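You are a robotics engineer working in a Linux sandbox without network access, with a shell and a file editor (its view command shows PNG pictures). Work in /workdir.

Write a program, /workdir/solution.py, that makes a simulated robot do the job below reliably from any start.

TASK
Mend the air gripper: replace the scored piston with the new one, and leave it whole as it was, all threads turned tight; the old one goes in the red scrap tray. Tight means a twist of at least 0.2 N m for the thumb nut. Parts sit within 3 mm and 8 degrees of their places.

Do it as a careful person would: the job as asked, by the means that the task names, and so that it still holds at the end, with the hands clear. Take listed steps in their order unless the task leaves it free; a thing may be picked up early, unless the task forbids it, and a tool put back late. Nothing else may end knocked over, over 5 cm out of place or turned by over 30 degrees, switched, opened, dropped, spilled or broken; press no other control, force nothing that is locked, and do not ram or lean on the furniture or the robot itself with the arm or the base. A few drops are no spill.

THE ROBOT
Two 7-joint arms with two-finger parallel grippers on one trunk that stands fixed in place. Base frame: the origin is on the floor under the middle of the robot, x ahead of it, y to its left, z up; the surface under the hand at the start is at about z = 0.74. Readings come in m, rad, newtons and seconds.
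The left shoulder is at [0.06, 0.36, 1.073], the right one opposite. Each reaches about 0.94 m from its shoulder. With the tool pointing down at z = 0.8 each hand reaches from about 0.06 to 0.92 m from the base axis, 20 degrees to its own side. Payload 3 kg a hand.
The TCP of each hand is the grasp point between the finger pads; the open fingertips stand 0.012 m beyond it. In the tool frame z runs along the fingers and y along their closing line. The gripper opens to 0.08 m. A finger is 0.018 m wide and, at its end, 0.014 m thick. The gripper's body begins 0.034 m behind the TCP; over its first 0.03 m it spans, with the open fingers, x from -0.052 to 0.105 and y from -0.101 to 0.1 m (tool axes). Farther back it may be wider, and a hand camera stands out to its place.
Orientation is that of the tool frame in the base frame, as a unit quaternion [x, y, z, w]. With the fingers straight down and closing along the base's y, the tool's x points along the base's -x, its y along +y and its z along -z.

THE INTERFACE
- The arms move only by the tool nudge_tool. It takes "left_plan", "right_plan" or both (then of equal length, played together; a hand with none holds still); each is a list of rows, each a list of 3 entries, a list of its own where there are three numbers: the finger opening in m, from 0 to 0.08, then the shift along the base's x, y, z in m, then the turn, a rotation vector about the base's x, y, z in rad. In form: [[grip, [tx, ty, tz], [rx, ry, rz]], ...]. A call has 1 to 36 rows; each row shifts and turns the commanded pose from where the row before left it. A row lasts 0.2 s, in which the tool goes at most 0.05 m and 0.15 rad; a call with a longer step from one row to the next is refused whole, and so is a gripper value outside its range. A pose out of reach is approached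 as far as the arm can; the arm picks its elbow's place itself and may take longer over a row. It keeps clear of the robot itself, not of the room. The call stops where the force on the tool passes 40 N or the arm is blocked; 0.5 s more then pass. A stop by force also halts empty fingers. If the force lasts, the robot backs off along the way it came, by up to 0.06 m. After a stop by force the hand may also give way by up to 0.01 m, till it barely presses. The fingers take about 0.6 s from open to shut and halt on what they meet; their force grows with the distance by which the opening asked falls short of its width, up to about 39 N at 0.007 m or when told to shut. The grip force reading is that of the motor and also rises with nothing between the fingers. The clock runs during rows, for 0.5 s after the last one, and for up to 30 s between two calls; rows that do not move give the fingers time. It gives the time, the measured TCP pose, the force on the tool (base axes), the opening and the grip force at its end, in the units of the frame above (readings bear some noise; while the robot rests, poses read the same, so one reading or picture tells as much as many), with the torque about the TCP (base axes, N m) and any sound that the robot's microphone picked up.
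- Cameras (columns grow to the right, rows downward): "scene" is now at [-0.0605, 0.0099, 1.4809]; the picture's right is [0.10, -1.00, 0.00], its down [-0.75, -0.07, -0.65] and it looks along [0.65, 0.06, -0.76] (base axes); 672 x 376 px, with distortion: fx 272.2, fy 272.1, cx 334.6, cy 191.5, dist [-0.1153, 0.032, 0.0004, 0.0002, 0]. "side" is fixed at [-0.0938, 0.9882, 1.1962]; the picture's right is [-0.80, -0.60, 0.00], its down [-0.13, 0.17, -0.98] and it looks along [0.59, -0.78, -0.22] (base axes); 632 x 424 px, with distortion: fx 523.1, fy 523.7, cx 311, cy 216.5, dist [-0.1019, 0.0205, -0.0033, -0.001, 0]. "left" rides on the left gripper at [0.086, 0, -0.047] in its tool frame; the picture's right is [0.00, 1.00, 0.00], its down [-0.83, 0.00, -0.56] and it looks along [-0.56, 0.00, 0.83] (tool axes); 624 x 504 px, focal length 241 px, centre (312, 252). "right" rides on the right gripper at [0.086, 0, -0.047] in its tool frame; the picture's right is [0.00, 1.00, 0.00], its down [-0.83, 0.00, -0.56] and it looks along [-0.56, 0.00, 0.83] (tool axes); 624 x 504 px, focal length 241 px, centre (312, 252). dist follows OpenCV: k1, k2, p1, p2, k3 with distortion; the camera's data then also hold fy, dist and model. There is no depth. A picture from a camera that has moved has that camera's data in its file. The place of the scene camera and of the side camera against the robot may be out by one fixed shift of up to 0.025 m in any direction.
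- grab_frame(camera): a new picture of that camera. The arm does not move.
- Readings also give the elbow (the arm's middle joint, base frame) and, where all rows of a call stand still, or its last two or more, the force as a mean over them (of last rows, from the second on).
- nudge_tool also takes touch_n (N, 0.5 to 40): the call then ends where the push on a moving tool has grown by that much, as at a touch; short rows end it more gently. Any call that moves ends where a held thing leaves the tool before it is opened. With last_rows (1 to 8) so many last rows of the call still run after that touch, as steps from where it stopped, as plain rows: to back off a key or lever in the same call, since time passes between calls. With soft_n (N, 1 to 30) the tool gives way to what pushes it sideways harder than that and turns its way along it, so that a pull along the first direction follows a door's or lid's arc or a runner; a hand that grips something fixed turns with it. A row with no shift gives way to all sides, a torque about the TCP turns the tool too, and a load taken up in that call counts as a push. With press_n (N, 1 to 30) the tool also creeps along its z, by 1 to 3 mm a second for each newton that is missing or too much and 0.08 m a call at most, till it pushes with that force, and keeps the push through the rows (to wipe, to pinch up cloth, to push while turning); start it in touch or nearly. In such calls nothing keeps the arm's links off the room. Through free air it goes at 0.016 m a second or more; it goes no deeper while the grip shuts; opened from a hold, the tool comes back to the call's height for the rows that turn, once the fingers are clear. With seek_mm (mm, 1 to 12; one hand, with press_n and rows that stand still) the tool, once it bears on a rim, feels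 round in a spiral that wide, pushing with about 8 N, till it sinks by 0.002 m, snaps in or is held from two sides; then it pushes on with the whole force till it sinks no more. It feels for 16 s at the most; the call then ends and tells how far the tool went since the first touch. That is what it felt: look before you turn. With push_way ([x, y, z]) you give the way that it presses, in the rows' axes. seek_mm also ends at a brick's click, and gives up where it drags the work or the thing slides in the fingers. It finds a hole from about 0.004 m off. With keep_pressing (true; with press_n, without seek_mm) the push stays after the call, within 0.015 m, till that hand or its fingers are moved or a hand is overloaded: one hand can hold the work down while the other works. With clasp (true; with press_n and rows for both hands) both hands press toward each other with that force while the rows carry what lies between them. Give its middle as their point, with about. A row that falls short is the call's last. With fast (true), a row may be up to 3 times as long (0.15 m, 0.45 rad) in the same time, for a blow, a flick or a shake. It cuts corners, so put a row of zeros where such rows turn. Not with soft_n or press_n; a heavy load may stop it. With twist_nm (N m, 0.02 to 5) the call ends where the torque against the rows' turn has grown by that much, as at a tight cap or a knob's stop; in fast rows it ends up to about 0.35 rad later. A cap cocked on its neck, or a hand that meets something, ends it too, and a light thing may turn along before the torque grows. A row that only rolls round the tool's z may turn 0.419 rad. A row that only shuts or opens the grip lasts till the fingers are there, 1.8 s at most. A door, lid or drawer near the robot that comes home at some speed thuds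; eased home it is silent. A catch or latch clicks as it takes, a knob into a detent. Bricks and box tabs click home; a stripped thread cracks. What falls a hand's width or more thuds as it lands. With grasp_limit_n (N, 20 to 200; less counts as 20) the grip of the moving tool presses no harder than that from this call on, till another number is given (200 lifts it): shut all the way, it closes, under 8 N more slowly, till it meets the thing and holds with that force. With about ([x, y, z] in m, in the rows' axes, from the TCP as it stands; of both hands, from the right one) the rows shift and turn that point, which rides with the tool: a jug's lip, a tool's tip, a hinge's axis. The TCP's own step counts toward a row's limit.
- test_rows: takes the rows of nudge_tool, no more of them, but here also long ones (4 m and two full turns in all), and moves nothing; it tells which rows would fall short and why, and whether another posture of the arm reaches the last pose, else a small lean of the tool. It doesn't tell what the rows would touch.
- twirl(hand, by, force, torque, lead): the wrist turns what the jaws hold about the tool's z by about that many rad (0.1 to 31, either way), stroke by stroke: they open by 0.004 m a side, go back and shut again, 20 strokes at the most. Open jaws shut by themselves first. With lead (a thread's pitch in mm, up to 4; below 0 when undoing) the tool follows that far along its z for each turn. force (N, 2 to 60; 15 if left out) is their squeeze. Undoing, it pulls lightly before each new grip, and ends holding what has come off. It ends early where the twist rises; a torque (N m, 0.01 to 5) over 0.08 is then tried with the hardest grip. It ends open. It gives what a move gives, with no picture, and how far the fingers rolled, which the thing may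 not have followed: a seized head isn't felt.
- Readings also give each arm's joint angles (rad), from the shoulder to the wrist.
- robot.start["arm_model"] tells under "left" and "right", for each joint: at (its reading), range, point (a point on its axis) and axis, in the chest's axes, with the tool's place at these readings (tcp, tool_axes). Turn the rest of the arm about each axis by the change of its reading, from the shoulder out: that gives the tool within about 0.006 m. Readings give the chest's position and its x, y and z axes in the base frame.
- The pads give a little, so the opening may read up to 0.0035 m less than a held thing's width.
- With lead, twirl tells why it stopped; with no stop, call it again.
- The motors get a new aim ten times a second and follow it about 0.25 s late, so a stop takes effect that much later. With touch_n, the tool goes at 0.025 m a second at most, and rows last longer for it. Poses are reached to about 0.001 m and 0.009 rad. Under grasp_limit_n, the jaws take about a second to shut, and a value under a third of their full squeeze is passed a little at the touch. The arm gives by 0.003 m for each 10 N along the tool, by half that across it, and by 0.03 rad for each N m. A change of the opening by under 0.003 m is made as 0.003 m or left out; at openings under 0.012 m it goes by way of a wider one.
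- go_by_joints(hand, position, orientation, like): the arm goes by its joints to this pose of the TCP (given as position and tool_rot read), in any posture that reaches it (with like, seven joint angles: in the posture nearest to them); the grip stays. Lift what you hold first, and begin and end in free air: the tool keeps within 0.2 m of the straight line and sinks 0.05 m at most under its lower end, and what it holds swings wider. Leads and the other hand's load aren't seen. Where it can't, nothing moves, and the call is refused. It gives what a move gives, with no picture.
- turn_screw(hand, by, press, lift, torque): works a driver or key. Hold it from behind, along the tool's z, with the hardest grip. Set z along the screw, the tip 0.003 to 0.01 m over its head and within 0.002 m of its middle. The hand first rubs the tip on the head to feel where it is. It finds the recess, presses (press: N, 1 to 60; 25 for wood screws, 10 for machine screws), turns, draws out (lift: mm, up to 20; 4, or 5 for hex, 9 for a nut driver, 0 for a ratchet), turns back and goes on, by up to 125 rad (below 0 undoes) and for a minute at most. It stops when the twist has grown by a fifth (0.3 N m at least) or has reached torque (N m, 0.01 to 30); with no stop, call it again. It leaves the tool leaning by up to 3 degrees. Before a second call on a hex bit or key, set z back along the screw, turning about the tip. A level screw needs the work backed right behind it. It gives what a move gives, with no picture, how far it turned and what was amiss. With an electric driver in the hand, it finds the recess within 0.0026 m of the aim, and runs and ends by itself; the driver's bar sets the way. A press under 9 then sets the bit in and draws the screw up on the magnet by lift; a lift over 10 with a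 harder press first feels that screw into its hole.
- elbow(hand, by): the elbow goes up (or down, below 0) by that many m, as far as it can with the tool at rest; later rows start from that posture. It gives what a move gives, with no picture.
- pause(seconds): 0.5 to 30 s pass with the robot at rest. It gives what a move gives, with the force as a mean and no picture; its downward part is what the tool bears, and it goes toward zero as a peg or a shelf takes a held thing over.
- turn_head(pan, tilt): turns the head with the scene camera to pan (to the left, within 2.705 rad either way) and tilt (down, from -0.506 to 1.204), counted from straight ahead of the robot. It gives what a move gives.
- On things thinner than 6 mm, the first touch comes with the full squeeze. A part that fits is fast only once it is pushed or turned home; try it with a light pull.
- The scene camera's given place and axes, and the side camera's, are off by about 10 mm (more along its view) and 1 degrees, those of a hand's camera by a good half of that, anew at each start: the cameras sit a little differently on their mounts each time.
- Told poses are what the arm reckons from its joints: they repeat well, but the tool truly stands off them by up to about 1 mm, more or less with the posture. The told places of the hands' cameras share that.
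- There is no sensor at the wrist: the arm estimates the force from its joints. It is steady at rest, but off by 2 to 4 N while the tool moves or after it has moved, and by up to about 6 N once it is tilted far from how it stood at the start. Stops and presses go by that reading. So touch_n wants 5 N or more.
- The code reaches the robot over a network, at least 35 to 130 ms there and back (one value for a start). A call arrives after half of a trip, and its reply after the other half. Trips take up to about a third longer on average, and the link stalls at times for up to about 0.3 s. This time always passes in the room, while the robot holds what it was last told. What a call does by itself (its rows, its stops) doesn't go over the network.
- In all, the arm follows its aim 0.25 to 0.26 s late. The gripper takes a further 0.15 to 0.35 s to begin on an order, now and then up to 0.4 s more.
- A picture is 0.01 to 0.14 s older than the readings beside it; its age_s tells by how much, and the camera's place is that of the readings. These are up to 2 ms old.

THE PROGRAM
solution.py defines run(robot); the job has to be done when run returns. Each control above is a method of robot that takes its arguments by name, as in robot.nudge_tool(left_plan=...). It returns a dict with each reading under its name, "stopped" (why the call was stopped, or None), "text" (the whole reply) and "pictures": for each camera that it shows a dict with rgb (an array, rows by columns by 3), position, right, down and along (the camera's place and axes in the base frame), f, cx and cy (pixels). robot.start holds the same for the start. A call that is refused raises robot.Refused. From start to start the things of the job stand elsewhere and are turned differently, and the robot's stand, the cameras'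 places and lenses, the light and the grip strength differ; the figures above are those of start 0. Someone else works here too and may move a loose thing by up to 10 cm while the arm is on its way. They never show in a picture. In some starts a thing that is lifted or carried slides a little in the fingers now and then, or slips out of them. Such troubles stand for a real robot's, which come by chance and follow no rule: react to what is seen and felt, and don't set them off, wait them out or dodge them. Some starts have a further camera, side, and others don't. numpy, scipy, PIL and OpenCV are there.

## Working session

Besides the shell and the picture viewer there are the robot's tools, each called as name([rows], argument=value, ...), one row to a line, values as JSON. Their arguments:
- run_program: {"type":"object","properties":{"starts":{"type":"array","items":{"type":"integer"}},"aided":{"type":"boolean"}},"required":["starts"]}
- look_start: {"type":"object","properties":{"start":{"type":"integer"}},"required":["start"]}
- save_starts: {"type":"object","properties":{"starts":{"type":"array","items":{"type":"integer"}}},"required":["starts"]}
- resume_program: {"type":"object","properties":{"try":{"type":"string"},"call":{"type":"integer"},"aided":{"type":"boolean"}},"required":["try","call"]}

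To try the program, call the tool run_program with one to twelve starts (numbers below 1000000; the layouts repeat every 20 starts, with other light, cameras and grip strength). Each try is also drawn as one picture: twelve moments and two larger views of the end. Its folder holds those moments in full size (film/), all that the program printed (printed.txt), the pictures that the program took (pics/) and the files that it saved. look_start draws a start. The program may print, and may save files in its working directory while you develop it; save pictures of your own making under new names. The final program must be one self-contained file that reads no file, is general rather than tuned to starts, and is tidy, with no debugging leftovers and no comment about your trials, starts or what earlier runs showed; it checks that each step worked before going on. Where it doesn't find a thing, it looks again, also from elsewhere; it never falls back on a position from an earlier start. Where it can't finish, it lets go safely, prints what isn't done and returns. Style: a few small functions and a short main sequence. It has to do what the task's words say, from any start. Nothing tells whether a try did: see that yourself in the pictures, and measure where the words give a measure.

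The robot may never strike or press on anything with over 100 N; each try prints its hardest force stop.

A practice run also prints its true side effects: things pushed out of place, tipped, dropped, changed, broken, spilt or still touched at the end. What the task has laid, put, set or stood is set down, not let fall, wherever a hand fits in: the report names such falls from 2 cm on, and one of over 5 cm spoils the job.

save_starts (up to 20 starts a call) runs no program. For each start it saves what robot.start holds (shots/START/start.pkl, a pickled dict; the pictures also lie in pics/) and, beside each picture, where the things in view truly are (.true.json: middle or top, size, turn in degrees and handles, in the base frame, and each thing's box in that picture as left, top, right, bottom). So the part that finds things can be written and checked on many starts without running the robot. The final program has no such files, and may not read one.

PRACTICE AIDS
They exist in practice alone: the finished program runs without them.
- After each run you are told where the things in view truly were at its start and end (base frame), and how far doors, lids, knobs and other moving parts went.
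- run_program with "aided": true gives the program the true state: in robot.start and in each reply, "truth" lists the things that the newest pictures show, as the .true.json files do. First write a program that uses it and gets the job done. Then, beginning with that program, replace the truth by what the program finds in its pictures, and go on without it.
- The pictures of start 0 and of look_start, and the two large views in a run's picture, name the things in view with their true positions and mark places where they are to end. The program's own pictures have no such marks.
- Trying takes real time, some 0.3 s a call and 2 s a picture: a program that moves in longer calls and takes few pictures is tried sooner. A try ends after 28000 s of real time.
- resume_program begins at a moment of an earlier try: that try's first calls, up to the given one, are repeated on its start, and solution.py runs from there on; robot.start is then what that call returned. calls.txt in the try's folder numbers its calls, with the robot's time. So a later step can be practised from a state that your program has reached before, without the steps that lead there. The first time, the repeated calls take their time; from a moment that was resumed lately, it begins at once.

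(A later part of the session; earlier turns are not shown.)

run_program(starts=[73,74,75,76,77,78,79,80,81,87,88,91], aided=true)

```text
start 73: the program ran to its end; ended at 1757 s after 1002 calls; force stops 2, the hardest at 40 N; side effects: none; picture: runs/024_start73/film.png
truly, at the start (base frame, m): new piston middle [0.544, 0.221, 0.77], turned -11.0 degrees; guide plate middle [0.62, 0.1, 0.813], turned -90.0 degrees; brass wedge middle [0.62, 0.1, 0.82], turned -90.0 degrees; gripper jaw middle [0.62, 0.069, 0.847], turned -90.0 degrees; gripper jaw middle [0.62, 0.131, 0.847], turned 90.0 degrees; cover plate middle [0.62, 0.1, 0.834], turned -90.0 degrees; thumb nut middle [0.62, 0.17, 0.848], turned -90.0 degrees; thumb nut middle [0.62, 0.03, 0.848], turned -90.0 degrees; scrap top [0.61, -0.24, 0.744], turned -90.0 degrees; red scrap tray middle [0.61, -0.24, 0.757], turned -90.0 degrees; leaflet middle [0.788, 0.239, 0.873], turned -89.0 degrees
truly, at the end (base frame, m): new piston middle [0.62, 0.101, 0.794], turned -25.0 degrees; guide plate middle [0.62, 0.101, 0.813], turned -90.0 degrees; brass wedge middle [0.62, 0.101, 0.82], turned -90.0 degrees; gripper jaw middle [0.621, 0.07, 0.847], turned -90.0 degrees; gripper jaw middle [0.62, 0.131, 0.847], turned 90.0 degrees; cover plate middle [0.621, 0.1, 0.834], turned -90.0 degrees; thumb nut middle [0.62, 0.17, 0.848], turned -115.0 degrees; thumb nut middle [0.62, 0.03, 0.848], turned 87.0 degrees; scored piston middle [0.609, -0.242, 0.774], turned -90.0 degrees; scrap top [0.61, -0.24, 0.744], turned -90.0 degrees
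Trying again: the left hand was stopped on its way, or has lost its load.
Trying again: the left hand was stopped on its way, or has lost its load.
Trying again: the left hand was stopped on its way, or has lost its load.
Trying again: the left hand was stopped on its way, or has lost its load.
Trying again: the left hand was stopped on its way, or has lost its load.
Trying again: the left hand was stopped on its way, or has lost its load.
Trying again: the left hand was stopped on its way, or has lost its load.

start 74: the program ran to its end; ended at 4443 s after 1815 calls; force stops 6, the hardest at 46 N; side effects: none; picture: runs/024_start74/film.png
truly, at the start (base frame, m): new piston middle [0.667, 0.109, 0.77], turned -148.0 degrees; guide plate middle [0.57, 0.15, 0.813], turned -90.0 degrees; brass wedge middle [0.57, 0.15, 0.82], turned -90.0 degrees; gripper jaw middle [0.57, 0.119, 0.847], turned -90.0 degrees; gripper jaw middle [0.57, 0.18, 0.847], turned 90.0 degrees; cover plate middle [0.57, 0.15, 0.834], turned -90.0 degrees; thumb nut middle [0.57, 0.22, 0.848], turned -90.0 degrees; thumb nut middle [0.57, 0.08, 0.848], turned -90.0 degrees; scrap top [0.56, -0.19, 0.744], turned -90.0 degrees; red scrap tray middle [0.56, -0.19, 0.757], turned -90.0 degrees
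truly, at the end (base frame, m): new piston middle [0.566, 0.155, 0.814], turned -135.0 degrees; guide plate middle [0.301, -0.12, 0.757], turned -90.0 degrees; brass wedge middle [0.47, 0.461, 0.749], turned -90.0 degrees; gripper jaw middle [0.36, 0.035, 0.779], turned -90.0 degrees; gripper jaw middle [0.379, 0.127, 0.779], turned 96.0 degrees; cover plate middle [0.441, 0.304, 0.744], turned -89.0 degrees; thumb nut middle [0.57, 0.42, 0.75], turned -92.0 degrees; thumb nut middle [0.41, -0.04, 0.75], turned -91.0 degrees; scored piston middle [0.559, -0.19, 0.774], turned -87.0 degrees; scrap top [0.56, -0.19, 0.744], turned -90.0 degrees
Trying again: the left hand was stopped on its way, or has lost its load.
Trying again: the left hand was stopped on its way, or has lost its load.
Trying again: the left hand was stopped on its way, or has lost its load.
Trying again: the left hand was stopped on its way, or has lost its load.
Trying again: the left hand was stopped on its way, or has lost its load.
Trying again: the left hand was stopped on its way, or has lost its load.
Trying again: the left hand was stopped on its way, or has lost its load.
Trying again: the left hand has met something on its way down.
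Trying again: the right hand has met something on its way down.
Trying again: the new piston cannot be found.
Trying again: the left hand was stopped on its way, or has lost its load.
Trying again: the new piston cannot be found.
Trying again: the new piston cannot be found.
Trying again: the new piston cannot be found.
Trying again: the left hand was stopped on its way, or has lost its load.
Trying again: the left hand was stopped on its way, or has lost its load.
Trying again: the left hand was stopped on its way, or has lost its load.
Trying again: the right hand was stopped on its way, or has lost its load.
The air gripper is not mended: the new piston is not in its place.

start 75: the program ran to its end; ended at 1910 s after 1138 calls; force stops 0; side effects: none; picture: runs/024_start75/film.png
truly, at the start (base frame, m): new piston middle [0.422, 0.058, 0.77], turned 113.0 degrees; guide plate middle [0.57, 0.05, 0.813], turned -90.0 degrees; brass wedge middle [0.57, 0.05, 0.82], turned -90.0 degrees; gripper jaw middle [0.57, 0.019, 0.847], turned -90.0 degrees; gripper jaw middle [0.57, 0.08, 0.847], turned 90.0 degrees; cover plate middle [0.57, 0.05, 0.834], turned -90.0 degrees; thumb nut middle [0.57, 0.12, 0.848], turned -90.0 degrees; thumb nut middle [0.57, -0.02, 0.848], turned -90.0 degrees; scrap top [0.56, -0.29, 0.744], turned -90.0 degrees; red scrap tray middle [0.56, -0.29, 0.757], turned -90.0 degrees; leaflet middle [0.781, 0.136, 0.873], turned -106.0 degrees
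truly, at the end (base frame, m): new piston middle [0.427, 0.056, 0.77], turned 110.0 degrees; guide plate middle [0.33, -0.05, 0.757], turned -91.0 degrees; brass wedge middle [0.389, 0.141, 0.749], turned -90.0 degrees; gripper jaw middle [0.46, -0.148, 0.779], turned -90.0 degrees; gripper jaw middle [0.472, 0.363, 0.779], turned 135.0 degrees; cover plate middle [0.569, 0.303, 0.744], turned -90.0 degrees; thumb nut middle [0.45, 0.28, 0.75], turned -94.0 degrees; thumb nut middle [0.491, -0.058, 0.75], turned -85.0 degrees; scored piston middle [0.36, -0.27, 0.77], turned -40.0 degrees; scrap top [0.56, -0.29, 0.744], turned -90.0 degrees
Trying again: the left hand was stopped on its way, or has lost its load.
Trying again: the left hand was stopped on its way, or has lost its load.
Trying again: the left hand was stopped on its way, or has lost its load.
Trying again: the left hand was stopped on its way, or has lost its load.
Trying again: the left hand was stopped on its way, or has lost its load.
Trying again: the right hand was stopped on its way, or has lost its load.
Trying again: the left hand was stopped on its way, or has lost its load.
Trying again: the left hand was stopped on its way, or has lost its load.
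Trying again: the left hand was stopped on its way, or has lost its load.
The air gripper is not mended: the scored piston is not in its place.

start 76: the program ran to its end; ended at 1907 s after 1042 calls; force stops 0; side effects: none; picture: runs/024_start76/film.png
truly, at the start (base frame, m): new piston middle [0.563, 0.367, 0.77], turned 85.0 degrees; guide plate middle [0.62, 0.1, 0.813], turned -90.0 degrees; brass wedge middle [0.62, 0.1, 0.82], turned -90.0 degrees; gripper jaw middle [0.62, 0.069, 0.847], turned -90.0 degrees; gripper jaw middle [0.62, 0.13, 0.847], turned 90.0 degrees; cover plate middle [0.62, 0.1, 0.834], turned -90.0 degrees; thumb nut middle [0.62, 0.17, 0.848], turned -90.0 degrees; thumb nut middle [0.62, 0.03, 0.848], turned -90.0 degrees; scrap top [0.61, -0.24, 0.744], turned -90.0 degrees; red scrap tray middle [0.61, -0.24, 0.757], turned -90.0 degrees; leaflet middle [0.821, 0.168, 0.873], turned -89.0 degrees
truly, at the end (base frame, m): new piston middle [0.62, 0.099, 0.794], turned 85.0 degrees; guide plate middle [0.62, 0.099, 0.813], turned -90.0 degrees; brass wedge middle [0.62, 0.099, 0.82], turned -90.0 degrees; gripper jaw middle [0.62, 0.069, 0.847], turned -90.0 degrees; gripper jaw middle [0.62, 0.13, 0.847], turned 90.0 degrees; cover plate middle [0.621, 0.099, 0.834], turned -90.0 degrees; thumb nut middle [0.62, 0.17, 0.848], turned -116.0 degrees; thumb nut middle [0.62, 0.03, 0.848], turned -146.0 degrees; scored piston middle [0.609, -0.239, 0.774], turned -90.0 degrees; scrap top [0.61, -0.24, 0.744], turned -90.0 degrees
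Trying again: the left hand was stopped on its way, or has lost its load.
Trying again: the left hand was stopped on its way, or has lost its load.
Trying again: the right hand was stopped on its way, or has lost its load.
Trying again: the jaw could not be set down as planned.
Trying again: the left hand was stopped on its way, or has lost its load.
Trying again: the left hand was stopped on its way, or has lost its load.

start 77: the program ran to its end; ended at 1972 s after 1117 calls; force stops 0; side effects: none; picture: runs/024_start77/film.png
truly, at the start (base frame, m): new piston middle [0.387, 0.052, 0.77], turned -118.0 degrees; guide plate middle [0.57, -0.05, 0.813], turned -90.0 degrees; brass wedge middle [0.57, -0.05, 0.82], turned -90.0 degrees; gripper jaw middle [0.57, -0.081, 0.847], turned -90.0 degrees; gripper jaw middle [0.57, -0.02, 0.847], turned 90.0 degrees; cover plate middle [0.57, -0.05, 0.834], turned -90.0 degrees; thumb nut middle [0.57, 0.02, 0.848], turned -90.0 degrees; thumb nut middle [0.57, -0.12, 0.848], turned -90.0 degrees; scrap top [0.56, -0.39, 0.744], turned -90.0 degrees; leaflet middle [0.748, -0.052, 0.873], turned -95.0 degrees; red scrap tray middle [0.56, -0.39, 0.757], turned -90.0 degrees
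truly, at the end (base frame, m): new piston middle [0.57, -0.051, 0.794], turned -129.0 degrees; guide plate middle [0.312, -0.101, 0.757], turned -71.0 degrees; brass wedge middle [0.33, -0.3, 0.749], turned -90.0 degrees; gripper jaw middle [0.385, -0.127, 0.779], turned -86.0 degrees; gripper jaw middle [0.472, 0.194, 0.779], turned 135.0 degrees; cover plate middle [0.57, 0.203, 0.744], turned -90.0 degrees; thumb nut middle [0.424, 0.141, 0.75], turned -101.0 degrees; thumb nut middle [0.41, -0.239, 0.75], turned -90.0 degrees; scored piston middle [0.56, -0.39, 0.774], turned -90.0 degrees; scrap top [0.56, -0.39, 0.744], turned -90.0 degrees
Trying again: the left hand was stopped on its way, or has lost its load.
Trying again: the left hand was stopped on its way, or has lost its load.
Trying again: the left hand was stopped on its way, or has lost its load.
Trying again: the left hand was stopped on its way, or has lost its load.
Trying again: the left hand was stopped on its way, or has lost its load.
Trying again: the left hand was stopped on its way, or has lost its load.
Trying again: the left hand was stopped on its way, or has lost its load.
Trying again: the left hand was stopped on its way, or has lost its load.
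Trying again: the left hand was stopped on its way, or has lost its load.
Trying again: the left hand was stopped on its way, or has lost its load.
Trying again: the left hand was stopped on its way, or has lost its load.
Trying again: the left hand was stopped on its way, or has lost its load.
Trying again: the left hand was stopped on its way, or has lost its load.
Trying again: the left hand was stopped on its way, or has lost its load.
Trying again: the left hand was stopped on its way, or has lost its load.
Trying again: the left hand was stopped on its way, or has lost its load.
Trying again: the left hand was stopped on its way, or has lost its load.
Trying again: the left hand was stopped on its way, or has lost its load.
Trying again: the left hand was stopped on its way, or has lost its load.
Trying again: the left hand was stopped on its way, or has lost its load.
Trying again: the left hand was stopped on its way, or has lost its load.
The air gripper is not mended: the guide plate is not in its place.

start 78: the program ran to its end; ended at 2647 s after 1552 calls; force stops 1, the hardest at 40 N; side effects: none; picture: runs/024_start78/film.png
truly, at the start (base frame, m): new piston middle [0.58, 0.241, 0.77], turned -80.0 degrees; guide plate middle [0.62, 0.0, 0.813], turned -90.0 degrees; brass wedge middle [0.62, 0.0, 0.82], turned -90.0 degrees; gripper jaw middle [0.62, -0.031, 0.847], turned -90.0 degrees; gripper jaw middle [0.62, 0.03, 0.847], turned 90.0 degrees; cover plate middle [0.62, 0.0, 0.834], turned -90.0 degrees; thumb nut middle [0.62, 0.07, 0.848], turned -90.0 degrees; thumb nut middle [0.62, -0.07, 0.848], turned -90.0 degrees; scrap top [0.61, -0.34, 0.744], turned -90.0 degrees; red scrap tray middle [0.61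, -0.34, 0.757], turned -90.0 degrees; leaflet middle [0.844, 0.073, 0.873], turned -110.0 degrees
truly, at the end (base frame, m): new piston middle [0.62, 0.0, 0.794], turned -75.0 degrees; guide plate middle [0.62, -0.001, 0.813], turned -90.0 degrees; brass wedge middle [0.62, -0.001, 0.82], turned -89.0 degrees; gripper jaw middle [0.62, -0.031, 0.847], turned -89.0 degrees; gripper jaw middle [0.621, 0.03, 0.847], turned 90.0 degrees; cover plate middle [0.62, -0.001, 0.834], turned -90.0 degrees; thumb nut middle [0.62, 0.07, 0.848], turned -134.0 degrees; thumb nut middle [0.62, -0.07, 0.848], turned -116.0 degrees; scored piston middle [0.61, -0.34, 0.774], turned -95.0 degrees; scrap top [0.61, -0.34, 0.744], turned -90.0 degrees
Trying again: the left hand was stopped on its way, or has lost its load.
Trying again: the left hand was stopped on its way, or has lost its load.
Trying again: the left hand was stopped on its way, or has lost its load.
Trying again: the left hand was stopped on its way, or has lost its load.
Trying again: the left hand was stopped on its way, or has lost its load.
Trying again: the left hand was stopped on its way, or has lost its load.
Trying again: the left hand was stopped on its way, or has lost its load.
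Trying again: the left hand was stopped on its way, or has lost its load.
Trying again: the left hand was stopped on its way, or has lost its load.
Trying again: the left hand was stopped on its way, or has lost its load.
Trying again: the left hand was stopped on its way, or has lost its load.

start 79: the program ran to its end; ended at 1575 s after 862 calls; force stops 0; side effects: none; picture: runs/024_start79/film.png
truly, at the start (base frame, m): new piston middle [0.633, 0.198, 0.77], turned 156.0 degrees; guide plate middle [0.57, 0.05, 0.813], turned -90.0 degrees; brass wedge middle [0.57, 0.05, 0.82], turned -90.0 degrees; gripper jaw middle [0.57, 0.019, 0.847], turned -90.0 degrees; gripper jaw middle [0.57, 0.08, 0.847], turned 90.0 degrees; cover plate middle [0.57, 0.05, 0.834], turned -90.0 degrees; thumb nut middle [0.57, 0.12, 0.848], turned -90.0 degrees; thumb nut middle [0.57, -0.02, 0.848], turned -90.0 degrees; scrap top [0.56, -0.29, 0.744], turned -90.0 degrees; red scrap tray middle [0.56, -0.29, 0.757], turned -90.0 degrees
truly, at the end (base frame, m): new piston middle [0.57, 0.049, 0.794], turned 156.0 degrees; guide plate middle [0.57, 0.05, 0.813], turned -90.0 degrees; brass wedge middle [0.57, 0.049, 0.82], turned -89.0 degrees; gripper jaw middle [0.57, 0.019, 0.847], turned -90.0 degrees; gripper jaw middle [0.57, 0.081, 0.847], turned 90.0 degrees; cover plate middle [0.57, 0.049, 0.834], turned -90.0 degrees; thumb nut middle [0.57, 0.12, 0.848], turned -115.0 degrees; thumb nut middle [0.57, -0.02, 0.848], turned -114.0 degrees; scored piston middle [0.561, -0.291, 0.774], turned -90.0 degrees; scrap top [0.56, -0.29, 0.744], turned -90.0 degrees
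Trying again: the left hand was stopped on its way, or has lost its load.
Trying again: the fingers have not closed on the new piston.
Trying again: the left hand was stopped on its way, or has lost its load.
Trying again: the left hand was stopped on its way, or has lost its load.

start 80: the program ran to its end; ended at 1830 s after 1008 calls; force stops 0; side effects: none; picture: runs/024_start80/film.png
truly, at the start (base frame, m): new piston middle [0.652, 0.164, 0.77], turned 118.0 degrees; guide plate middle [0.57, 0.15, 0.813], turned -90.0 degrees; brass wedge middle [0.57, 0.15, 0.82], turned -90.0 degrees; gripper jaw middle [0.57, 0.119, 0.847], turned -90.0 degrees; gripper jaw middle [0.57, 0.18, 0.847], turned 90.0 degrees; cover plate middle [0.57, 0.15, 0.834], turned -90.0 degrees; thumb nut middle [0.57, 0.22, 0.848], turned -90.0 degrees; thumb nut middle [0.57, 0.08, 0.848], turned -90.0 degrees; scrap top [0.56, -0.19, 0.744], turned -90.0 degrees; red scrap tray middle [0.56, -0.19, 0.757], turned -90.0 degrees; leaflet middle [0.83, 0.179, 0.873], turned -78.0 degrees
truly, at the end (base frame, m): new piston middle [0.57, 0.15, 0.794], turned 118.0 degrees; guide plate middle [0.57, 0.15, 0.813], turned -90.0 degrees; brass wedge middle [0.57, 0.15, 0.82], turned -90.0 degrees; gripper jaw middle [0.571, 0.119, 0.847], turned -90.0 degrees; gripper jaw middle [0.57, 0.181, 0.847], turned 91.0 degrees; cover plate middle [0.57, 0.15, 0.834], turned -90.0 degrees; thumb nut middle [0.57, 0.22, 0.848], turned -115.0 degrees; thumb nut middle [0.57, 0.08, 0.848], turned -164.0 degrees; scored piston middle [0.561, -0.191, 0.774], turned -91.0 degrees; scrap top [0.56, -0.19, 0.744], turned -90.0 degrees
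Trying again: the left hand was stopped on its way, or has lost its load.
Trying again: the left hand was stopped on its way, or has lost its load.
Trying again: the left hand has met something on its way down.
Trying again: the left hand was stopped on its way, or has lost its load.
Trying again: the left hand was stopped on its way, or has lost its load.
Trying again: the left hand was stopped on its way, or has lost its load.

start 81: the program ran to its end; ended at 1964 s after 1087 calls; force stops 0; side effects: none; picture: runs/024_start81/film.png
truly, at the start (base frame, m): new piston middle [0.608, 0.26, 0.77], turned -168.0 degrees; guide plate middle [0.62, 0.1, 0.813], turned -90.0 degrees; brass wedge middle [0.62, 0.1, 0.82], turned -90.0 degrees; gripper jaw middle [0.62, 0.069, 0.847], turned -90.0 degrees; gripper jaw middle [0.62, 0.13, 0.847], turned 90.0 degrees; cover plate middle [0.62, 0.1, 0.834], turned -90.0 degrees; thumb nut middle [0.62, 0.17, 0.848], turned -90.0 degrees; thumb nut middle [0.62, 0.03, 0.848], turned -90.0 degrees; scrap top [0.61, -0.24, 0.744], turned -90.0 degrees; red scrap tray middle [0.61, -0.24, 0.757], turned -90.0 degrees; leaflet middle [0.836, 0.089, 0.873], turned -80.0 degrees
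truly, at the end (base frame, m): new piston middle [0.62, 0.1, 0.794], turned -169.0 degrees; guide plate middle [0.62, 0.1, 0.813], turned -90.0 degrees; brass wedge middle [0.62, 0.1, 0.82], turned -91.0 degrees; gripper jaw middle [0.62, 0.069, 0.847], turned -90.0 degrees; gripper jaw middle [0.62, 0.13, 0.847], turned 90.0 degrees; cover plate middle [0.621, 0.1, 0.834], turned -90.0 degrees; thumb nut middle [0.62, 0.17, 0.848], turned -117.0 degrees; thumb nut middle [0.62, 0.03, 0.848], turned 169.0 degrees; scored piston middle [0.611, -0.239, 0.774], turned -91.0 degrees; scrap top [0.61, -0.24, 0.744], turned -90.0 degrees
Trying again: the right hand was stopped on its way, or has lost its load.
Trying again: the left hand was stopped on its way, or has lost its load.
Trying again: the left hand was stopped on its way, or has lost its load.
Trying again: the left hand was stopped on its way, or has lost its load.
Trying again: the left hand was stopped on its way, or has lost its load.
Trying again: the left hand was stopped on its way, or has lost its load.

start 87: the program ran to its end; ended at 2286 s after 1313 calls; force stops 1, the hardest at 40 N; side effects: none; picture: runs/024_start87/film.png
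truly, at the start (base frame, m): new piston middle [0.475, 0.202, 0.77], turned -138.0 degrees; guide plate middle [0.62, 0.05, 0.813], turned -90.0 degrees; brass wedge middle [0.62, 0.05, 0.82], turned -90.0 degrees; gripper jaw middle [0.62, 0.019, 0.847], turned -90.0 degrees; gripper jaw middle [0.62, 0.08, 0.847], turned 90.0 degrees; cover plate middle [0.62, 0.05, 0.834], turned -90.0 degrees; thumb nut middle [0.62, 0.12, 0.848], turned -90.0 degrees; thumb nut middle [0.62, -0.02, 0.848], turned -90.0 degrees; scrap top [0.61, -0.29, 0.744], turned -90.0 degrees; red scrap tray middle [0.61, -0.29, 0.757], turned -90.0 degrees
truly, at the end (base frame, m): new piston middle [0.62, 0.05, 0.794], turned -139.0 degrees; guide plate middle [0.62, 0.05, 0.813], turned -90.0 degrees; brass wedge middle [0.62, 0.05, 0.82], turned -90.0 degrees; gripper jaw middle [0.62, 0.019, 0.847], turned -90.0 degrees; gripper jaw middle [0.621, 0.079, 0.847], turned 90.0 degrees; cover plate middle [0.62, 0.049, 0.834], turned -90.0 degrees; thumb nut middle [0.62, 0.12, 0.848], turned -142.0 degrees; thumb nut middle [0.62, -0.02, 0.848], turned -151.0 degrees; scored piston middle [0.61, -0.291, 0.774], turned -91.0 degrees; scrap top [0.61, -0.29, 0.744], turned -90.0 degrees
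Trying again: the left hand was stopped on its way, or has lost its load.
Trying again: the left hand was stopped on its way, or has lost its load.
Trying again: the left hand was stopped on its way, or has lost its load.
Trying again: the right hand was stopped on its way, or has lost its load.
Trying again: the fingers have not closed on the jaw.
Trying again: the left hand was stopped on its way, or has lost its load.
Trying again: the left hand was stopped on its way, or has lost its load.
Trying again: the left hand was stopped on its way, or has lost its load.

start 88: the program ran to its end; ended at 2004 s after 1099 calls; force stops 1, the hardest at 40 N; side effects: none; picture: runs/024_start88/film.png
truly, at the start (base frame, m): new piston middle [0.31, 0.248, 0.77], turned 90.0 degrees; guide plate middle [0.57, 0.0, 0.813], turned -90.0 degrees; brass wedge middle [0.57, 0.0, 0.82], turned -90.0 degrees; gripper jaw middle [0.57, -0.031, 0.847], turned -90.0 degrees; gripper jaw middle [0.57, 0.03, 0.847], turned 90.0 degrees; cover plate middle [0.57, 0.0, 0.834], turned -90.0 degrees; thumb nut middle [0.57, 0.07, 0.848], turned -90.0 degrees; thumb nut middle [0.57, -0.07, 0.848], turned -90.0 degrees; scrap top [0.56, -0.34, 0.744], turned -90.0 degrees; red scrap tray middle [0.56, -0.34, 0.757], turned -90.0 degrees; leaflet middle [0.809, 0.095, 0.873], turned -74.0 degrees
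truly, at the end (base frame, m): new piston middle [0.57, -0.001, 0.794], turned 123.0 degrees; guide plate middle [0.57, -0.001, 0.813], turned -90.0 degrees; brass wedge middle [0.57, -0.001, 0.82], turned -90.0 degrees; gripper jaw middle [0.57, -0.031, 0.847], turned -90.0 degrees; gripper jaw middle [0.57, 0.03, 0.847], turned 90.0 degrees; cover plate middle [0.571, 0.0, 0.834], turned -90.0 degrees; thumb nut middle [0.57, 0.07, 0.848], turned -116.0 degrees; thumb nut middle [0.57, -0.07, 0.848], turned 17.0 degrees; scored piston middle [0.561, -0.34, 0.774], turned -91.0 degrees; scrap top [0.56, -0.34, 0.744], turned -90.0 degrees
Trying again: the left hand was stopped on its way, or has lost its load.
Trying again: the left hand was stopped on its way, or has lost its load.
Trying again: the right hand was stopped on its way, or has lost its load.
Trying again: the left hand was stopped on its way, or has lost its load.
Trying again: the left hand was stopped on its way, or has lost its load.
Trying again: the left hand was stopped on its way, or has lost its load.
Trying again: the left hand was stopped on its way, or has lost its load.

start 91: the program ran to its end; ended at 1943 s after 1114 calls; force stops 1, the hardest at 40 N; side effects: none; picture: runs/024_start91/film.png
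truly, at the start (base frame, m): new piston middle [0.512, 0.195, 0.77], turned -114.0 degrees; guide plate middle [0.57, 0.05, 0.813], turned -90.0 degrees; brass wedge middle [0.57, 0.05, 0.82], turned -90.0 degrees; gripper jaw middle [0.57, 0.019, 0.847], turned -90.0 degrees; gripper jaw middle [0.57, 0.08, 0.847], turned 90.0 degrees; cover plate middle [0.57, 0.05, 0.834], turned -90.0 degrees; thumb nut middle [0.57, 0.12, 0.848], turned -90.0 degrees; thumb nut middle [0.57, -0.02, 0.848], turned -90.0 degrees; scrap top [0.56, -0.29, 0.744], turned -90.0 degrees; red scrap tray middle [0.56, -0.29, 0.757], turned -90.0 degrees
truly, at the end (base frame, m): new piston middle [0.57, 0.05, 0.794], turned -112.0 degrees; guide plate middle [0.571, 0.05, 0.813], turned -90.0 degrees; brass wedge middle [0.57, 0.05, 0.82], turned -90.0 degrees; gripper jaw middle [0.57, 0.019, 0.847], turned -90.0 degrees; gripper jaw middle [0.571, 0.08, 0.847], turned 89.0 degrees; cover plate middle [0.57, 0.05, 0.834], turned 90.0 degrees; thumb nut middle [0.57, 0.12, 0.848], turned -122.0 degrees; thumb nut middle [0.57, -0.02, 0.848], turned -39.0 degrees; scored piston middle [0.559, -0.291, 0.774], turned -91.0 degrees; scrap top [0.56, -0.29, 0.744], turned -90.0 degrees
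Trying again: the left hand was stopped on its way, or has lost its load.
Trying again: the left hand was stopped on its way, or has lost its load.
Trying again: the fingers have not closed on the cover plate.
Trying again: the fingers have not closed on the cover plate.
Trying again: the fingers have not closed on the cover plate.
Trying again: the left hand was stopped on its way, or has lost its load.
Trying again: the fingers have not closed on the cover plate.
Trying again: the left hand was stopped on its way, or has lost its load.
Trying again: the left hand was stopped on its way, or has lost its load.
Trying again: the left hand was stopped on its way, or has lost its load.
Trying again: the left hand was stopped on its way, or has lost its load.
Trying again: the left hand was stopped on its way, or has lost its load.
```

```bash
cd /workdir; F='^    \. \|^   pic\|unwind\|UNWOUND\|^  examine \|^  fit'; grep -v "$F" runs/024_start77/log.txt | awk '/BRING guide plate -> air/{p=1} p' | cut -c1-170 | head -90
```

```text
BRING guide plate -> air gripper t=1500.9 c846 wall=2050
  examined -> True guide plate at [450 351 757] h0 t0 ERR [0.5 0.2 0.0] true y-90.0 t0
INJECT at row 2 of 3 lift
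PRINT Trying again: the left hand was stopped on its way, or has lost its load.
  anyhow 0.77 guide plate at [450 351 755] h0 t0 ERR [0.6 0.3 -1.7] true y-90.0 t0
  examined -> True guide plate at [450 351 757] h0 t0 ERR [0.6 0.3 0.0] true y-90.0 t0
  STOCK guide plate: ['jaw']
  examined -> True jaw at [472 194 779] h45 t0 ERR [-0.3 -0.2 0.0] true y135.0 t0
INJECT at row 16 of 19 across
PRINT Trying again: the left hand was stopped on its way, or has lost its load.
  anyhow 0.79 guide plate at [437 -29 754] h-2 t179 ERR [-2.2 -0.5 -2.7] true y-93.0 t180
  examined -> True guide plate at [437 -29 754] h-2 t179 ERR [-2.2 -0.5 -2.7] true y-93.0 t180
  examined -> True guide plate at [439 -28 756] h-3 t179 ERR [-0.2 -0.1 -1.5] true y-93.0 t180
  STOCK guide plate: ['jaw', 'jaw']
  examined -> True jaw at [375 -129 779] h179 t0 ERR [0.4 0.1 0.0] true y-92.0 t0
  examined -> True jaw at [472 194 779] h45 t0 ERR [-0.4 -0.1 0.0] true y135.0 t0
INJECT at row 15 of 26 across
PRINT Trying again: the left hand was stopped on its way, or has lost its load.
  anyhow 0.80 guide plate at [360 -14 754] h-106 t178 ERR [-0.1 -0.6 -2.5] true y164.0 t180
  examined -> True guide plate at [360 -14 754] h-106 t178 ERR [-0.1 -0.6 -2.5] true y164.0 t180
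  STOCK guide plate: ['jaw']
  examined -> True jaw at [376 -129 779] h179 t0 ERR [0.6 0.1 0.0] true y-92.0 t0
  hold ok 0.71 vs 0.52 by 0.0 guide plate at [370 -14 837] h-178 t105 ERR [0.1 1.8 -0.7] true y90.0 t105
  lowered ok short -1.0
  anyhow 0.74 guide plate at [375 72 755] h174 t173 ERR [1.9 0.5 -1.9] true y85.0 t180
  examined -> True guide plate at [375 72 755] h174 t173 ERR [1.9 0.5 -1.9] true y85.0 t180
  examined -> True guide plate at [375 72 755] h175 t173 ERR [1.7 0.1 -1.7] true y85.0 t180
  STOCK guide plate: ['thumb nut', 'jaw', 'jaw']
  anyhow 0.89 thumb nut at [424 141 750] h3 t0 ERR [0.3 0.4 0.5] true y-101.0 t0
  examined -> True thumb nut at [424 141 750] h0 t0 ERR [0.3 0.4 0.5] true y-101.0 t0
  examined -> True jaw at [471 194 779] h45 t0 ERR [-0.6 -0.3 0.0] true y135.0 t0
  examined -> True jaw at [375 -129 779] h178 t0 ERR [0.3 0.1 0.0] true y-92.0 t0
INJECT at row 10 of 25 across
PRINT Trying again: the left hand was stopped on its way, or has lost its load.
  anyhow 0.85 guide plate at [361 55 754] h107 t167 ERR [0.6 -3.0 -2.7] true y17.0 t180
  examined -> True guide plate at [361 55 754] h107 t167 ERR [0.6 -3.0 -2.7] true y17.0 t180
  STOCK guide plate: ['thumb nut', 'jaw']
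  examined -> True thumb nut at [425 141 750] h0 t0 ERR [0.5 -0.1 0.5] true y-101.0 t0
  examined -> True jaw at [472 194 779] h45 t0 ERR [-0.4 -0.2 0.0] true y135.0 t0
INJECT at row 16 of 17 across
PRINT Trying again: the left hand was stopped on its way, or has lost its load.
   test_rows: left hand would fall short: row 1, 2 (row 1: joint 6, 7 at its end (1 is at the shoulder); short by 0.146 m and 0.349 rad; another posture of the arm reache
PRINT Trying again: the left hand was stopped on its way, or has lost its load.
   test_rows: left hand would fall short: row 1, 2 (row 1: joint 6, 7 at its end (1 is at the shoulder); short by 0.149 m and 0.349 rad; another posture of the arm reache
PRINT Trying again: the left hand was stopped on its way, or has lost its load.
   test_rows: left hand would fall short: row 1, 2 (row 1: joint 6, 7 at its end (1 is at the shoulder); short by 0.152 m and 0.349 rad; another posture of the arm reache
PRINT Trying again: the left hand was stopped on its way, or has lost its load.
   test_rows: left hand would fall short: row 1, 2 (row 1: joint 6, 7 at its end (1 is at the shoulder); short by 0.154 m and 0.349 rad; another posture of the arm reache
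PRINT Trying again: the left hand was stopped on its way, or has lost its load.
   test_rows: left hand would fall short: row 1, 2 (row 1: joint 6, 7 at its end (1 is at the shoulder); short by 0.156 m and 0.332 rad; another posture of the arm reache
PRINT Trying again: the left hand was stopped on its way, or has lost its load.
   test_rows: left hand would fall short: row 1, 2 (row 1: joint 6, 7 at its end (1 is at the shoulder); short by 0.158 m and 0.332 rad; another posture of the arm reache
PRINT Trying again: the left hand was stopped on its way, or has lost its load.
   test_rows: left hand would fall short: row 1, 2 (row 1: joint 6, 7 at its end (1 is at the shoulder); short by 0.159 m and 0.332 rad; another posture of the arm reache
PRINT Trying again: the left hand was stopped on its way, or has lost its load.
   test_rows: left hand would fall short: row 1, 2 (row 1: joint 6, 7 at its end (1 is at the shoulder); short by 0.161 m and 0.332 rad; another posture of the arm reache
PRINT Trying again: the left hand was stopped on its way, or has lost its load.
PRINT The air gripper is not mended: the guide plate is not in its place.
END 1972.4 calls 1117 wall 2569 cpu 347
```

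```bash
cd /workdir; F='^    \. \|^   pic\|unwind\|UNWOUND\|^  examine \|^  fit'; grep -v "$F" runs/024_start75/log.txt | awk '/BRING scored piston/{p=1} p' | cut -c1-170 | head -120
```

```text
BRING scored piston -> scrap tray t=1035.3 c611 wall=1507
  examined -> True scrap tray at [560 -291 758] h-0 t0 ERR [-0.4 -0.7 0.5] true y-90.0 t0
  examined -> True scored piston at [570 50 794] h-0 t0 ERR [-0.2 -0.2 -0.5] true y-90.0 t0
PRINT Trying again: the right hand was stopped on its way, or has lost its load.
  examined -> True scrap tray at [560 -291 758] h-0 t0 ERR [-0.4 -0.7 0.5] true y-90.0 t0
  anyhow 0.58 scored piston at [553 -165 752] h16 t105 ERR [-0.5 -0.4 -1.5] true y28.0 t108
  examined -> True scored piston at [553 -165 752] h16 t105 ERR [-0.5 -0.4 -1.5] true y28.0 t108
  anyhow 0.56 scored piston at [554 -165 754] h14 t107 ERR [-0.4 -0.0 -0.5] true y28.0 t108
  examined -> True scored piston at [554 -165 754] h14 t107 ERR [-0.4 -0.0 -0.5] true y28.0 t108
  STOCK scored piston: ['jaw']
  examined -> True jaw at [460 -149 779] h179 t0 ERR [-0.5 -0.7 0.0] true y-90.0 t0
  hold ok 1.12 vs 1.17 by 0.0 scored piston at [339 -309 785] h5 t42 ERR [0.2 0.4 0.9] true y-26.0 t42
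  lowered ok short -0.3
  examined -> True scrap tray at [560 -291 758] h-0 t0 ERR [-0.3 -0.8 0.5] true y-90.0 t0
  anyhow 0.59 scored piston at [340 -278 769] h-1 t0 ERR [-0.2 -0.2 -0.7] true y-35.0 t0
  examined -> True scored piston at [340 -278 770] h-0 t0 ERR [-0.3 -0.1 0.0] true y-35.0 t0
  examined -> True scored piston at [340 -278 770] h0 t0 ERR [-0.3 -0.0 0.0] true y-35.0 t0
  STOCK scored piston: []
  hold ok 1.19 vs 1.19 by 0.0 scored piston at [360 -269 780] h-0 t0 ERR [0.4 -0.4 -0.4] true y-35.0 t0
  lowered ok short 0.2
  examined -> True scrap tray at [560 -291 758] h-0 t0 ERR [-0.3 -0.7 0.5] true y-90.0 t0
  examined -> True scored piston at [359 -270 770] h0 t0 ERR [-0.7 0.1 0.0] true y-35.0 t0
  STOCK scored piston: ['jaw']
  examined -> True jaw at [460 -149 779] h179 t0 ERR [-0.2 -0.7 0.0] true y-90.0 t0
  hold ok 1.18 vs 1.19 by 0.0 scored piston at [360 -279 779] h-0 t0 ERR [0.2 -0.3 0.4] true y-36.0 t0
  lowered ok short 0.3
  examined -> True scrap tray at [560 -291 758] h-0 t0 ERR [-0.4 -0.7 0.5] true y-90.0 t0
  examined -> True scored piston at [360 -280 770] h-0 t0 ERR [0.2 0.1 0.0] true y-36.0 t0
  STOCK scored piston: ['jaw']
  examined -> True jaw at [460 -149 779] h178 t0 ERR [-0.3 -0.8 0.0] true y-90.0 t0
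  hold ok 1.19 vs 1.19 by 0.0 scored piston at [360 -270 780] h-0 t0 ERR [-0.1 -0.8 -0.4] true y-36.0 t0
  lowered ok short 0.2
  examined -> True scrap tray at [559 -291 758] h-0 t0 ERR [-0.5 -0.8 0.5] true y-90.0 t0
  examined -> True scored piston at [359 -270 770] h-0 t0 ERR [-0.9 0.1 0.0] true y-36.0 t0
  STOCK scored piston: ['jaw']
  examined -> True jaw at [459 -149 779] h178 t0 ERR [-0.7 -0.7 0.0] true y-90.0 t0
INJECT at row 1 of 2 across
PRINT Trying again: the left hand was stopped on its way, or has lost its load.
  examined -> True scrap tray at [559 -291 758] h-0 t0 ERR [-0.5 -0.6 0.5] true y-90.0 t0
  anyhow 0.63 scored piston at [359 -270 769] h0 t0 ERR [-1.1 -0.0 -0.7] true y-36.0 t0
  examined -> True scored piston at [359 -270 770] h0 t0 ERR [-1.2 0.0 0.0] true y-36.0 t0
  STOCK scored piston: ['jaw']
  examined -> True jaw at [459 -149 779] h178 t0 ERR [-0.6 -0.9 0.0] true y-90.0 t0
INJECT at row 1 of 2 across
PRINT Trying again: the left hand was stopped on its way, or has lost its load.
  examined -> True scrap tray at [559 -291 758] h-0 t0 ERR [-0.7 -0.6 0.5] true y-90.0 t0
  anyhow 0.63 scored piston at [360 -268 769] h-1 t0 ERR [-0.2 -0.5 -0.9] true y-37.0 t0
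  examined -> True scored piston at [360 -268 770] h0 t0 ERR [-0.3 -0.5 0.0] true y-37.0 t0
  STOCK scored piston: ['jaw']
  examined -> True jaw at [460 -149 779] h179 t0 ERR [-0.3 -1.0 0.0] true y-90.0 t0
  hold ok 1.18 vs 1.19 by 0.0 scored piston at [360 -270 780] h-0 t0 ERR [0.0 -0.9 0.6] true y-38.0 t1
  lowered ok short 0.4
  examined -> True scrap tray at [559 -291 758] h-0 t0 ERR [-0.5 -0.7 0.5] true y-90.0 t0
  examined -> True scored piston at [360 -270 770] h0 t0 ERR [-0.2 -0.2 0.0] true y-38.0 t0
  STOCK scored piston: ['jaw']
  examined -> True jaw at [460 -149 779] h178 t0 ERR [-0.2 -0.9 0.0] true y-90.0 t0
INJECT at row 0 of 3 lift
PRINT Trying again: the left hand was stopped on its way, or has lost its load.
  examined -> True scrap tray at [560 -291 758] h-0 t0 ERR [-0.4 -0.6 0.5] true y-90.0 t0
  anyhow 0.63 scored piston at [360 -271 769] h0 t0 ERR [-0.3 -0.8 -0.9] true y-37.0 t0
  examined -> True scored piston at [360 -271 770] h0 t0 ERR [-0.4 -0.8 0.0] true y-37.0 t0
  STOCK scored piston: ['jaw']
  examined -> True jaw at [460 -149 779] h178 t0 ERR [-0.5 -1.0 0.0] true y-90.0 t0
  hold ok 1.16 vs 1.18 by 0.0 scored piston at [360 -271 780] h-1 t0 ERR [0.3 -0.8 0.0] true y-38.0 t0
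  lowered ok short 0.3
  examined -> True scrap tray at [560 -291 758] h-0 t0 ERR [-0.2 -1.0 0.5] true y-90.0 t0
  examined -> True scored piston at [359 -271 770] h-0 t0 ERR [-0.5 -0.7 0.0] true y-38.0 t0
  STOCK scored piston: ['jaw']
  examined -> True jaw at [460 -149 779] h178 t0 ERR [-0.4 -0.8 0.0] true y-90.0 t0
  hold ok 1.16 vs 1.17 by 0.0 scored piston at [359 -280 779] h-0 t0 ERR [0.3 -0.5 0.4] true y-39.0 t0
  lowered ok short 0.3
  examined -> True scrap tray at [560 -291 758] h-0 t0 ERR [-0.2 -0.6 0.5] true y-90.0 t0
  examined -> True scored piston at [360 -279 770] h-0 t0 ERR [-0.2 -0.4 0.0] true y-39.0 t0
  STOCK scored piston: ['jaw']
  examined -> True jaw at [459 -149 779] h178 t0 ERR [-0.5 -0.6 0.0] true y-90.0 t0
  hold ok 1.18 vs 1.19 by 0.0 scored piston at [360 -300 780] h-0 t0 ERR [-0.3 0.1 -0.1] true y-39.0 t0
  lowered ok short 0.2
  examined -> True scrap tray at [560 -291 758] h-0 t0 ERR [-0.4 -0.6 0.5] true y-90.0 t0
  examined -> True scored piston at [360 -301 770] h0 t0 ERR [0.3 -0.3 0.0] true y-39.0 t0
  STOCK scored piston: []
  hold ok 1.16 vs 1.18 by 0.0 scored piston at [360 -270 780] h-0 t0 ERR [-0.2 -0.3 -0.4] true y-40.0 t1
  lowered ok short 0.1
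  examined -> True scrap tray at [560 -291 758] h-0 t0 ERR [-0.4 -1.1 0.5] true y-90.0 t0
  examined -> True scored piston at [360 -270 770] h-0 t0 ERR [-0.4 -0.2 0.0] true y-40.0 t0
  STOCK scored piston: ['jaw']
  examined -> True jaw at [460 -149 779] h178 t0 ERR [-0.4 -0.9 0.0] true y-90.0 t0
  hold ok 1.18 vs 1.18 by 0.0 scored piston at [359 -271 780] h-0 t0 ERR [0.4 -0.5 -0.1] true y-40.0 t0
  lowered ok short -0.1
PRINT The air gripper is not mended: the scored piston is not in its place.
END 1909.7 calls 1138 wall 2394 cpu 243
```

```bash
cd /workdir; awk '/BRING guide plate -> air/{p=1} p' runs/024_start77/log.txt | awk '/INJECT at row 16 of 17/{p=1} p' | cut -c1-220 | head -50;  awk '/BRING guide plate -> air/{p=1} p' runs/024_start77/log.txt | grep -B14 'INJECT at row 16 of 17' | cut -c1-200
```

```text
INJECT at row 16 of 17 across
    . c1062 t=1914.8 l p=[370.4 -20.3 840.0] e=[0.4 -0.3 0.0] y-90 l-40 F=[-0 -1 -1] gap=0.0 sq=33  STOP injected
PRINT Trying again: the left hand was stopped on its way, or has lost its load.
    . c1063 t=1916.2 l p=[370.4 -20.3 840.0] e=[0.0 0.0 0.0] y-90 l-40 F=[-0 -1 -1] gap=20.0 sq=0  
    . c1064 t=1920.3 l p=[359.1 307.8 976.1] e=[9.1 -292.2 -123.9] y0 l0 F=[-0 -4 -1] gap=20.0 sq=0  STOP None
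    . c1065 t=1921.5 r p=[350.2 -599.9 1099.7] e=[0.2 0.1 -0.3] y0 l0 F=[0 -1 0] gap=80.0 sq=0  
  unwind from [-0.24 -0.60 -0.40 2.53 -0.23 1.19 -0.49] t=1921.5
  UNWOUND right [350.2 -599.7 1099.7] [-0.24 -0.60 -0.39 2.53 -0.24 1.19 -0.48] t=1922.3 None
  examine guide plate [370 -26 837]
    . c1067 t=1923.5 r p=[350.2 -600.8 1100.9] e=[0.2 -0.8 0.9] y0 l0 F=[0 -1 0] gap=80.0 sq=0  
   test_rows: left hand would fall short: row 1, 2 (row 1: joint 6, 7 at its end (1 is at the shoulder); short by 0.146 m and 0.349 rad; another posture of the arm reaches the last pose)
    . c1069 t=1925.7 l p=[359.5 311.8 975.9] e=[9.5 -288.2 -124.1] y0 l0 F=[0 -3 -2] gap=79.7 sq=0  STOP None
PRINT Trying again: the left hand was stopped on its way, or has lost its load.
    . c1070 t=1926.9 l p=[358.9 313.7 975.8] e=[8.9 -286.3 -124.2] y0 l0 F=[0 -4 -1] gap=79.7 sq=0  STOP None
    . c1071 t=1928.1 r p=[350.2 -600.3 1100.2] e=[0.2 -0.3 0.2] y0 l0 F=[1 -1 1] gap=80.0 sq=0  
  unwind from [-0.24 -0.60 -0.39 2.53 -0.24 1.19 -0.48] t=1928.1
  UNWOUND right [350.2 -600.3 1100.2] [-0.24 -0.60 -0.39 2.53 -0.24 1.19 -0.48] t=1928.9 None
  examine guide plate [370 -26 837]
    . c1073 t=1930.1 r p=[350.3 -600.3 1100.2] e=[0.3 -0.3 0.2] y0 l0 F=[1 -1 1] gap=80.0 sq=0  
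   test_rows: left hand would fall short: row 1, 2 (row 1: joint 6, 7 at its end (1 is at the shoulder); short by 0.149 m and 0.349 rad; another posture of the arm reaches the last pose)
    . c1075 t=1931.4 l p=[359.2 316.2 975.5] e=[9.2 -283.8 -124.5] y0 l0 F=[0 -2 -2] gap=79.7 sq=0  STOP None
PRINT Trying again: the left hand was stopped on its way, or has lost its load.
    . c1076 t=1932.6 l p=[358.9 320.5 976.1] e=[8.9 -279.5 -123.9] y0 l0 F=[0 -4 -2] gap=79.7 sq=0  STOP None
    . c1077 t=1933.8 r p=[350.0 -599.4 1099.5] e=[0.0 0.6 -0.5] y0 l0 F=[0 -1 0] gap=80.0 sq=0  
  unwind from [-0.24 -0.61 -0.39 2.53 -0.24 1.19 -0.48] t=1933.8
  UNWOUND right [350.0 -599.4 1099.5] [-0.24 -0.61 -0.39 2.53 -0.24 1.19 -0.48] t=1934.6 None
  examine guide plate [370 -26 837]
    . c1079 t=1935.8 r p=[349.5 -600.4 1100.6] e=[-0.5 -0.4 0.6] y0 l0 F=[1 -1 1] gap=80.0 sq=0  
   test_rows: left hand would fall short: row 1, 2 (row 1: joint 6, 7 at its end (1 is at the shoulder); short by 0.152 m and 0.349 rad; another posture of the arm reaches the last pose)
    . c1081 t=1937.2 l p=[359.0 322.4 975.4] e=[9.0 -277.6 -124.6] y0 l0 F=[-0 -2 -2] gap=79.7 sq=0  STOP None
PRINT Trying again: the left hand was stopped on its way, or has lost its load.
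    . c1082 t=1938.4 l p=[358.8 325.0 975.7] e=[8.8 -275.0 -124.3] y0 l0 F=[-1 -2 -2] gap=79.7 sq=0  STOP None
    . c1083 t=1939.6 r p=[349.6 -600.3 1100.6] e=[-0.4 -0.3 0.6] y0 l0 F=[0 -1 -0] gap=80.0 sq=0  
  unwind from [-0.24 -0.61 -0.39 2.53 -0.24 1.19 -0.48] t=1939.6
  UNWOUND right [349.6 -600.3 1100.6] [-0.24 -0.61 -0.39 2.53 -0.24 1.19 -0.48] t=1940.4 None
  examine guide plate [370 -26 837]
    . c1085 t=1941.6 r p=[350.9 -599.5 1099.3] e=[0.9 0.5 -0.7] y0 l0 F=[1 -1 2] gap=80.0 sq=0  
   test_rows: left hand would fall short: row 1, 2 (row 1: joint 6, 7 at its end (1 is at the shoulder); short by 0.154 m and 0.349 rad; another posture of the arm reaches the last pose)
    . c1087 t=1942.9 l p=[358.5 328.0 975.6] e=[8.5 -272.0 -124.4] y0 l0 F=[-1 -3 -1] gap=79.7 sq=0  STOP None
PRINT Trying again: the left hand was stopped on its way, or has lost its load.
    . c1088 t=1944.1 l p=[359.0 330.0 975.7] e=[9.0 -270.0 -124.3] y0 l0 F=[0 -3 -0] gap=79.7 sq=0  STOP None
    . c1089 t=1945.3 r p=[350.9 -599.5 1099.4] e=[0.9 0.5 -0.6] y0 l0 F=[1 -1 3] gap=80.0 sq=0  
  unwind from [-0.24 -0.60 -0.39 2.53 -0.24 1.18 -0.48] t=1945.3
  UNWOUND right [349.9 -599.4 1100.3] [-0.24 -0.61 -0.39 2.53 -0.24 1.19 -0.48] t=1946.1 None
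  examine guide plate [370 -26 837]
    . c1091 t=1947.5 r p=[350.0 -600.5 1099.7] e=[0.0 -0.5 -0.3] y0 l0 F=[-0 -1 -0] gap=80.0 sq=0  
   test_rows: left hand would fall short: row 1, 2 (row 1: joint 6, 7 at its end (1 is at the shoulder); short by 0.156 m and 0.332 rad; another posture of the arm reaches the last pose)
    . c1093 t=1948.8 l p=[358.4 332.1 975.7] e=[8.4 -267.9 -124.3] y0 l0 F=[-0 -3 -2] gap=79.7 sq=0  STOP None
PRINT Trying again: the left hand was stopped on its way, or has lost its load.
    . c1094 t=1950.0 l p=[358.2 334.7 975.7] e=[8.2 -265.3 -124.3] y0 l0 F=[2 -2 -1] gap=79.7 sq=0  STOP None
   pic 154 c1045
  fit 0.89 moved 0.6 thumb nut at [425 141 750] h0 t0 ERR [0.5 -0.1 0.3] true y-101.0 t0
  examined -> True thumb nut at [425 141 750] h0 t0 ERR [0.5 -0.1 0.5] true y-101.0 t0
  examine jaw [472 194 779]
    . c1047 t=1890.8 l p=[471.2 194.3 874.8] e=[-0.3 0.7 -0.2] y0 l0 F=[0 -2 -1] gap=79.4 sq=0  
   pic 155 c1049
    . c1051 t=1895.5 l p=[471.1 194.0 874.6] e=[-0.4 0.4 -0.4] y-90 l0 F=[-1 -3 0] gap=79.4 sq=0  
   pic 156 c1053
  fit 0.75 moved 0.4 jaw at [472 194 779] h45 t0 ERR [-0.5 -0.2 -0.4] true y135.0 t0
  examined -> True jaw at [472 194 779] h45 t0 ERR [-0.4 -0.2 0.0] true y135.0 t0
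    . c1055 t=1901.1 l p=[360.3 55.4 812.8] e=[-0.2 0.1 0.3] y17 l25 F=[-1 -3 0] gap=74.4 sq=0  
    . c1056 t=1904.0 l p=[360.6 55.9 760.5] e=[0.1 0.6 -0.1] y17 l25 F=[-2 -2 -0] gap=74.4 sq=0  
    . c1057 t=1905.9 l p=[360.9 55.9 760.6] e=[0.4 0.6 -0.0] y17 l25 F=[-3 -1 -0] gap=54.0 sq=46  
    . c1059 t=1907.6 l p=[360.3 55.0 779.0] e=[-0.2 -0.3 -0.3] y17 l25 F=[-1 -3 -6] gap=54.0 sq=45  
INJECT at row 16 of 17 across
```

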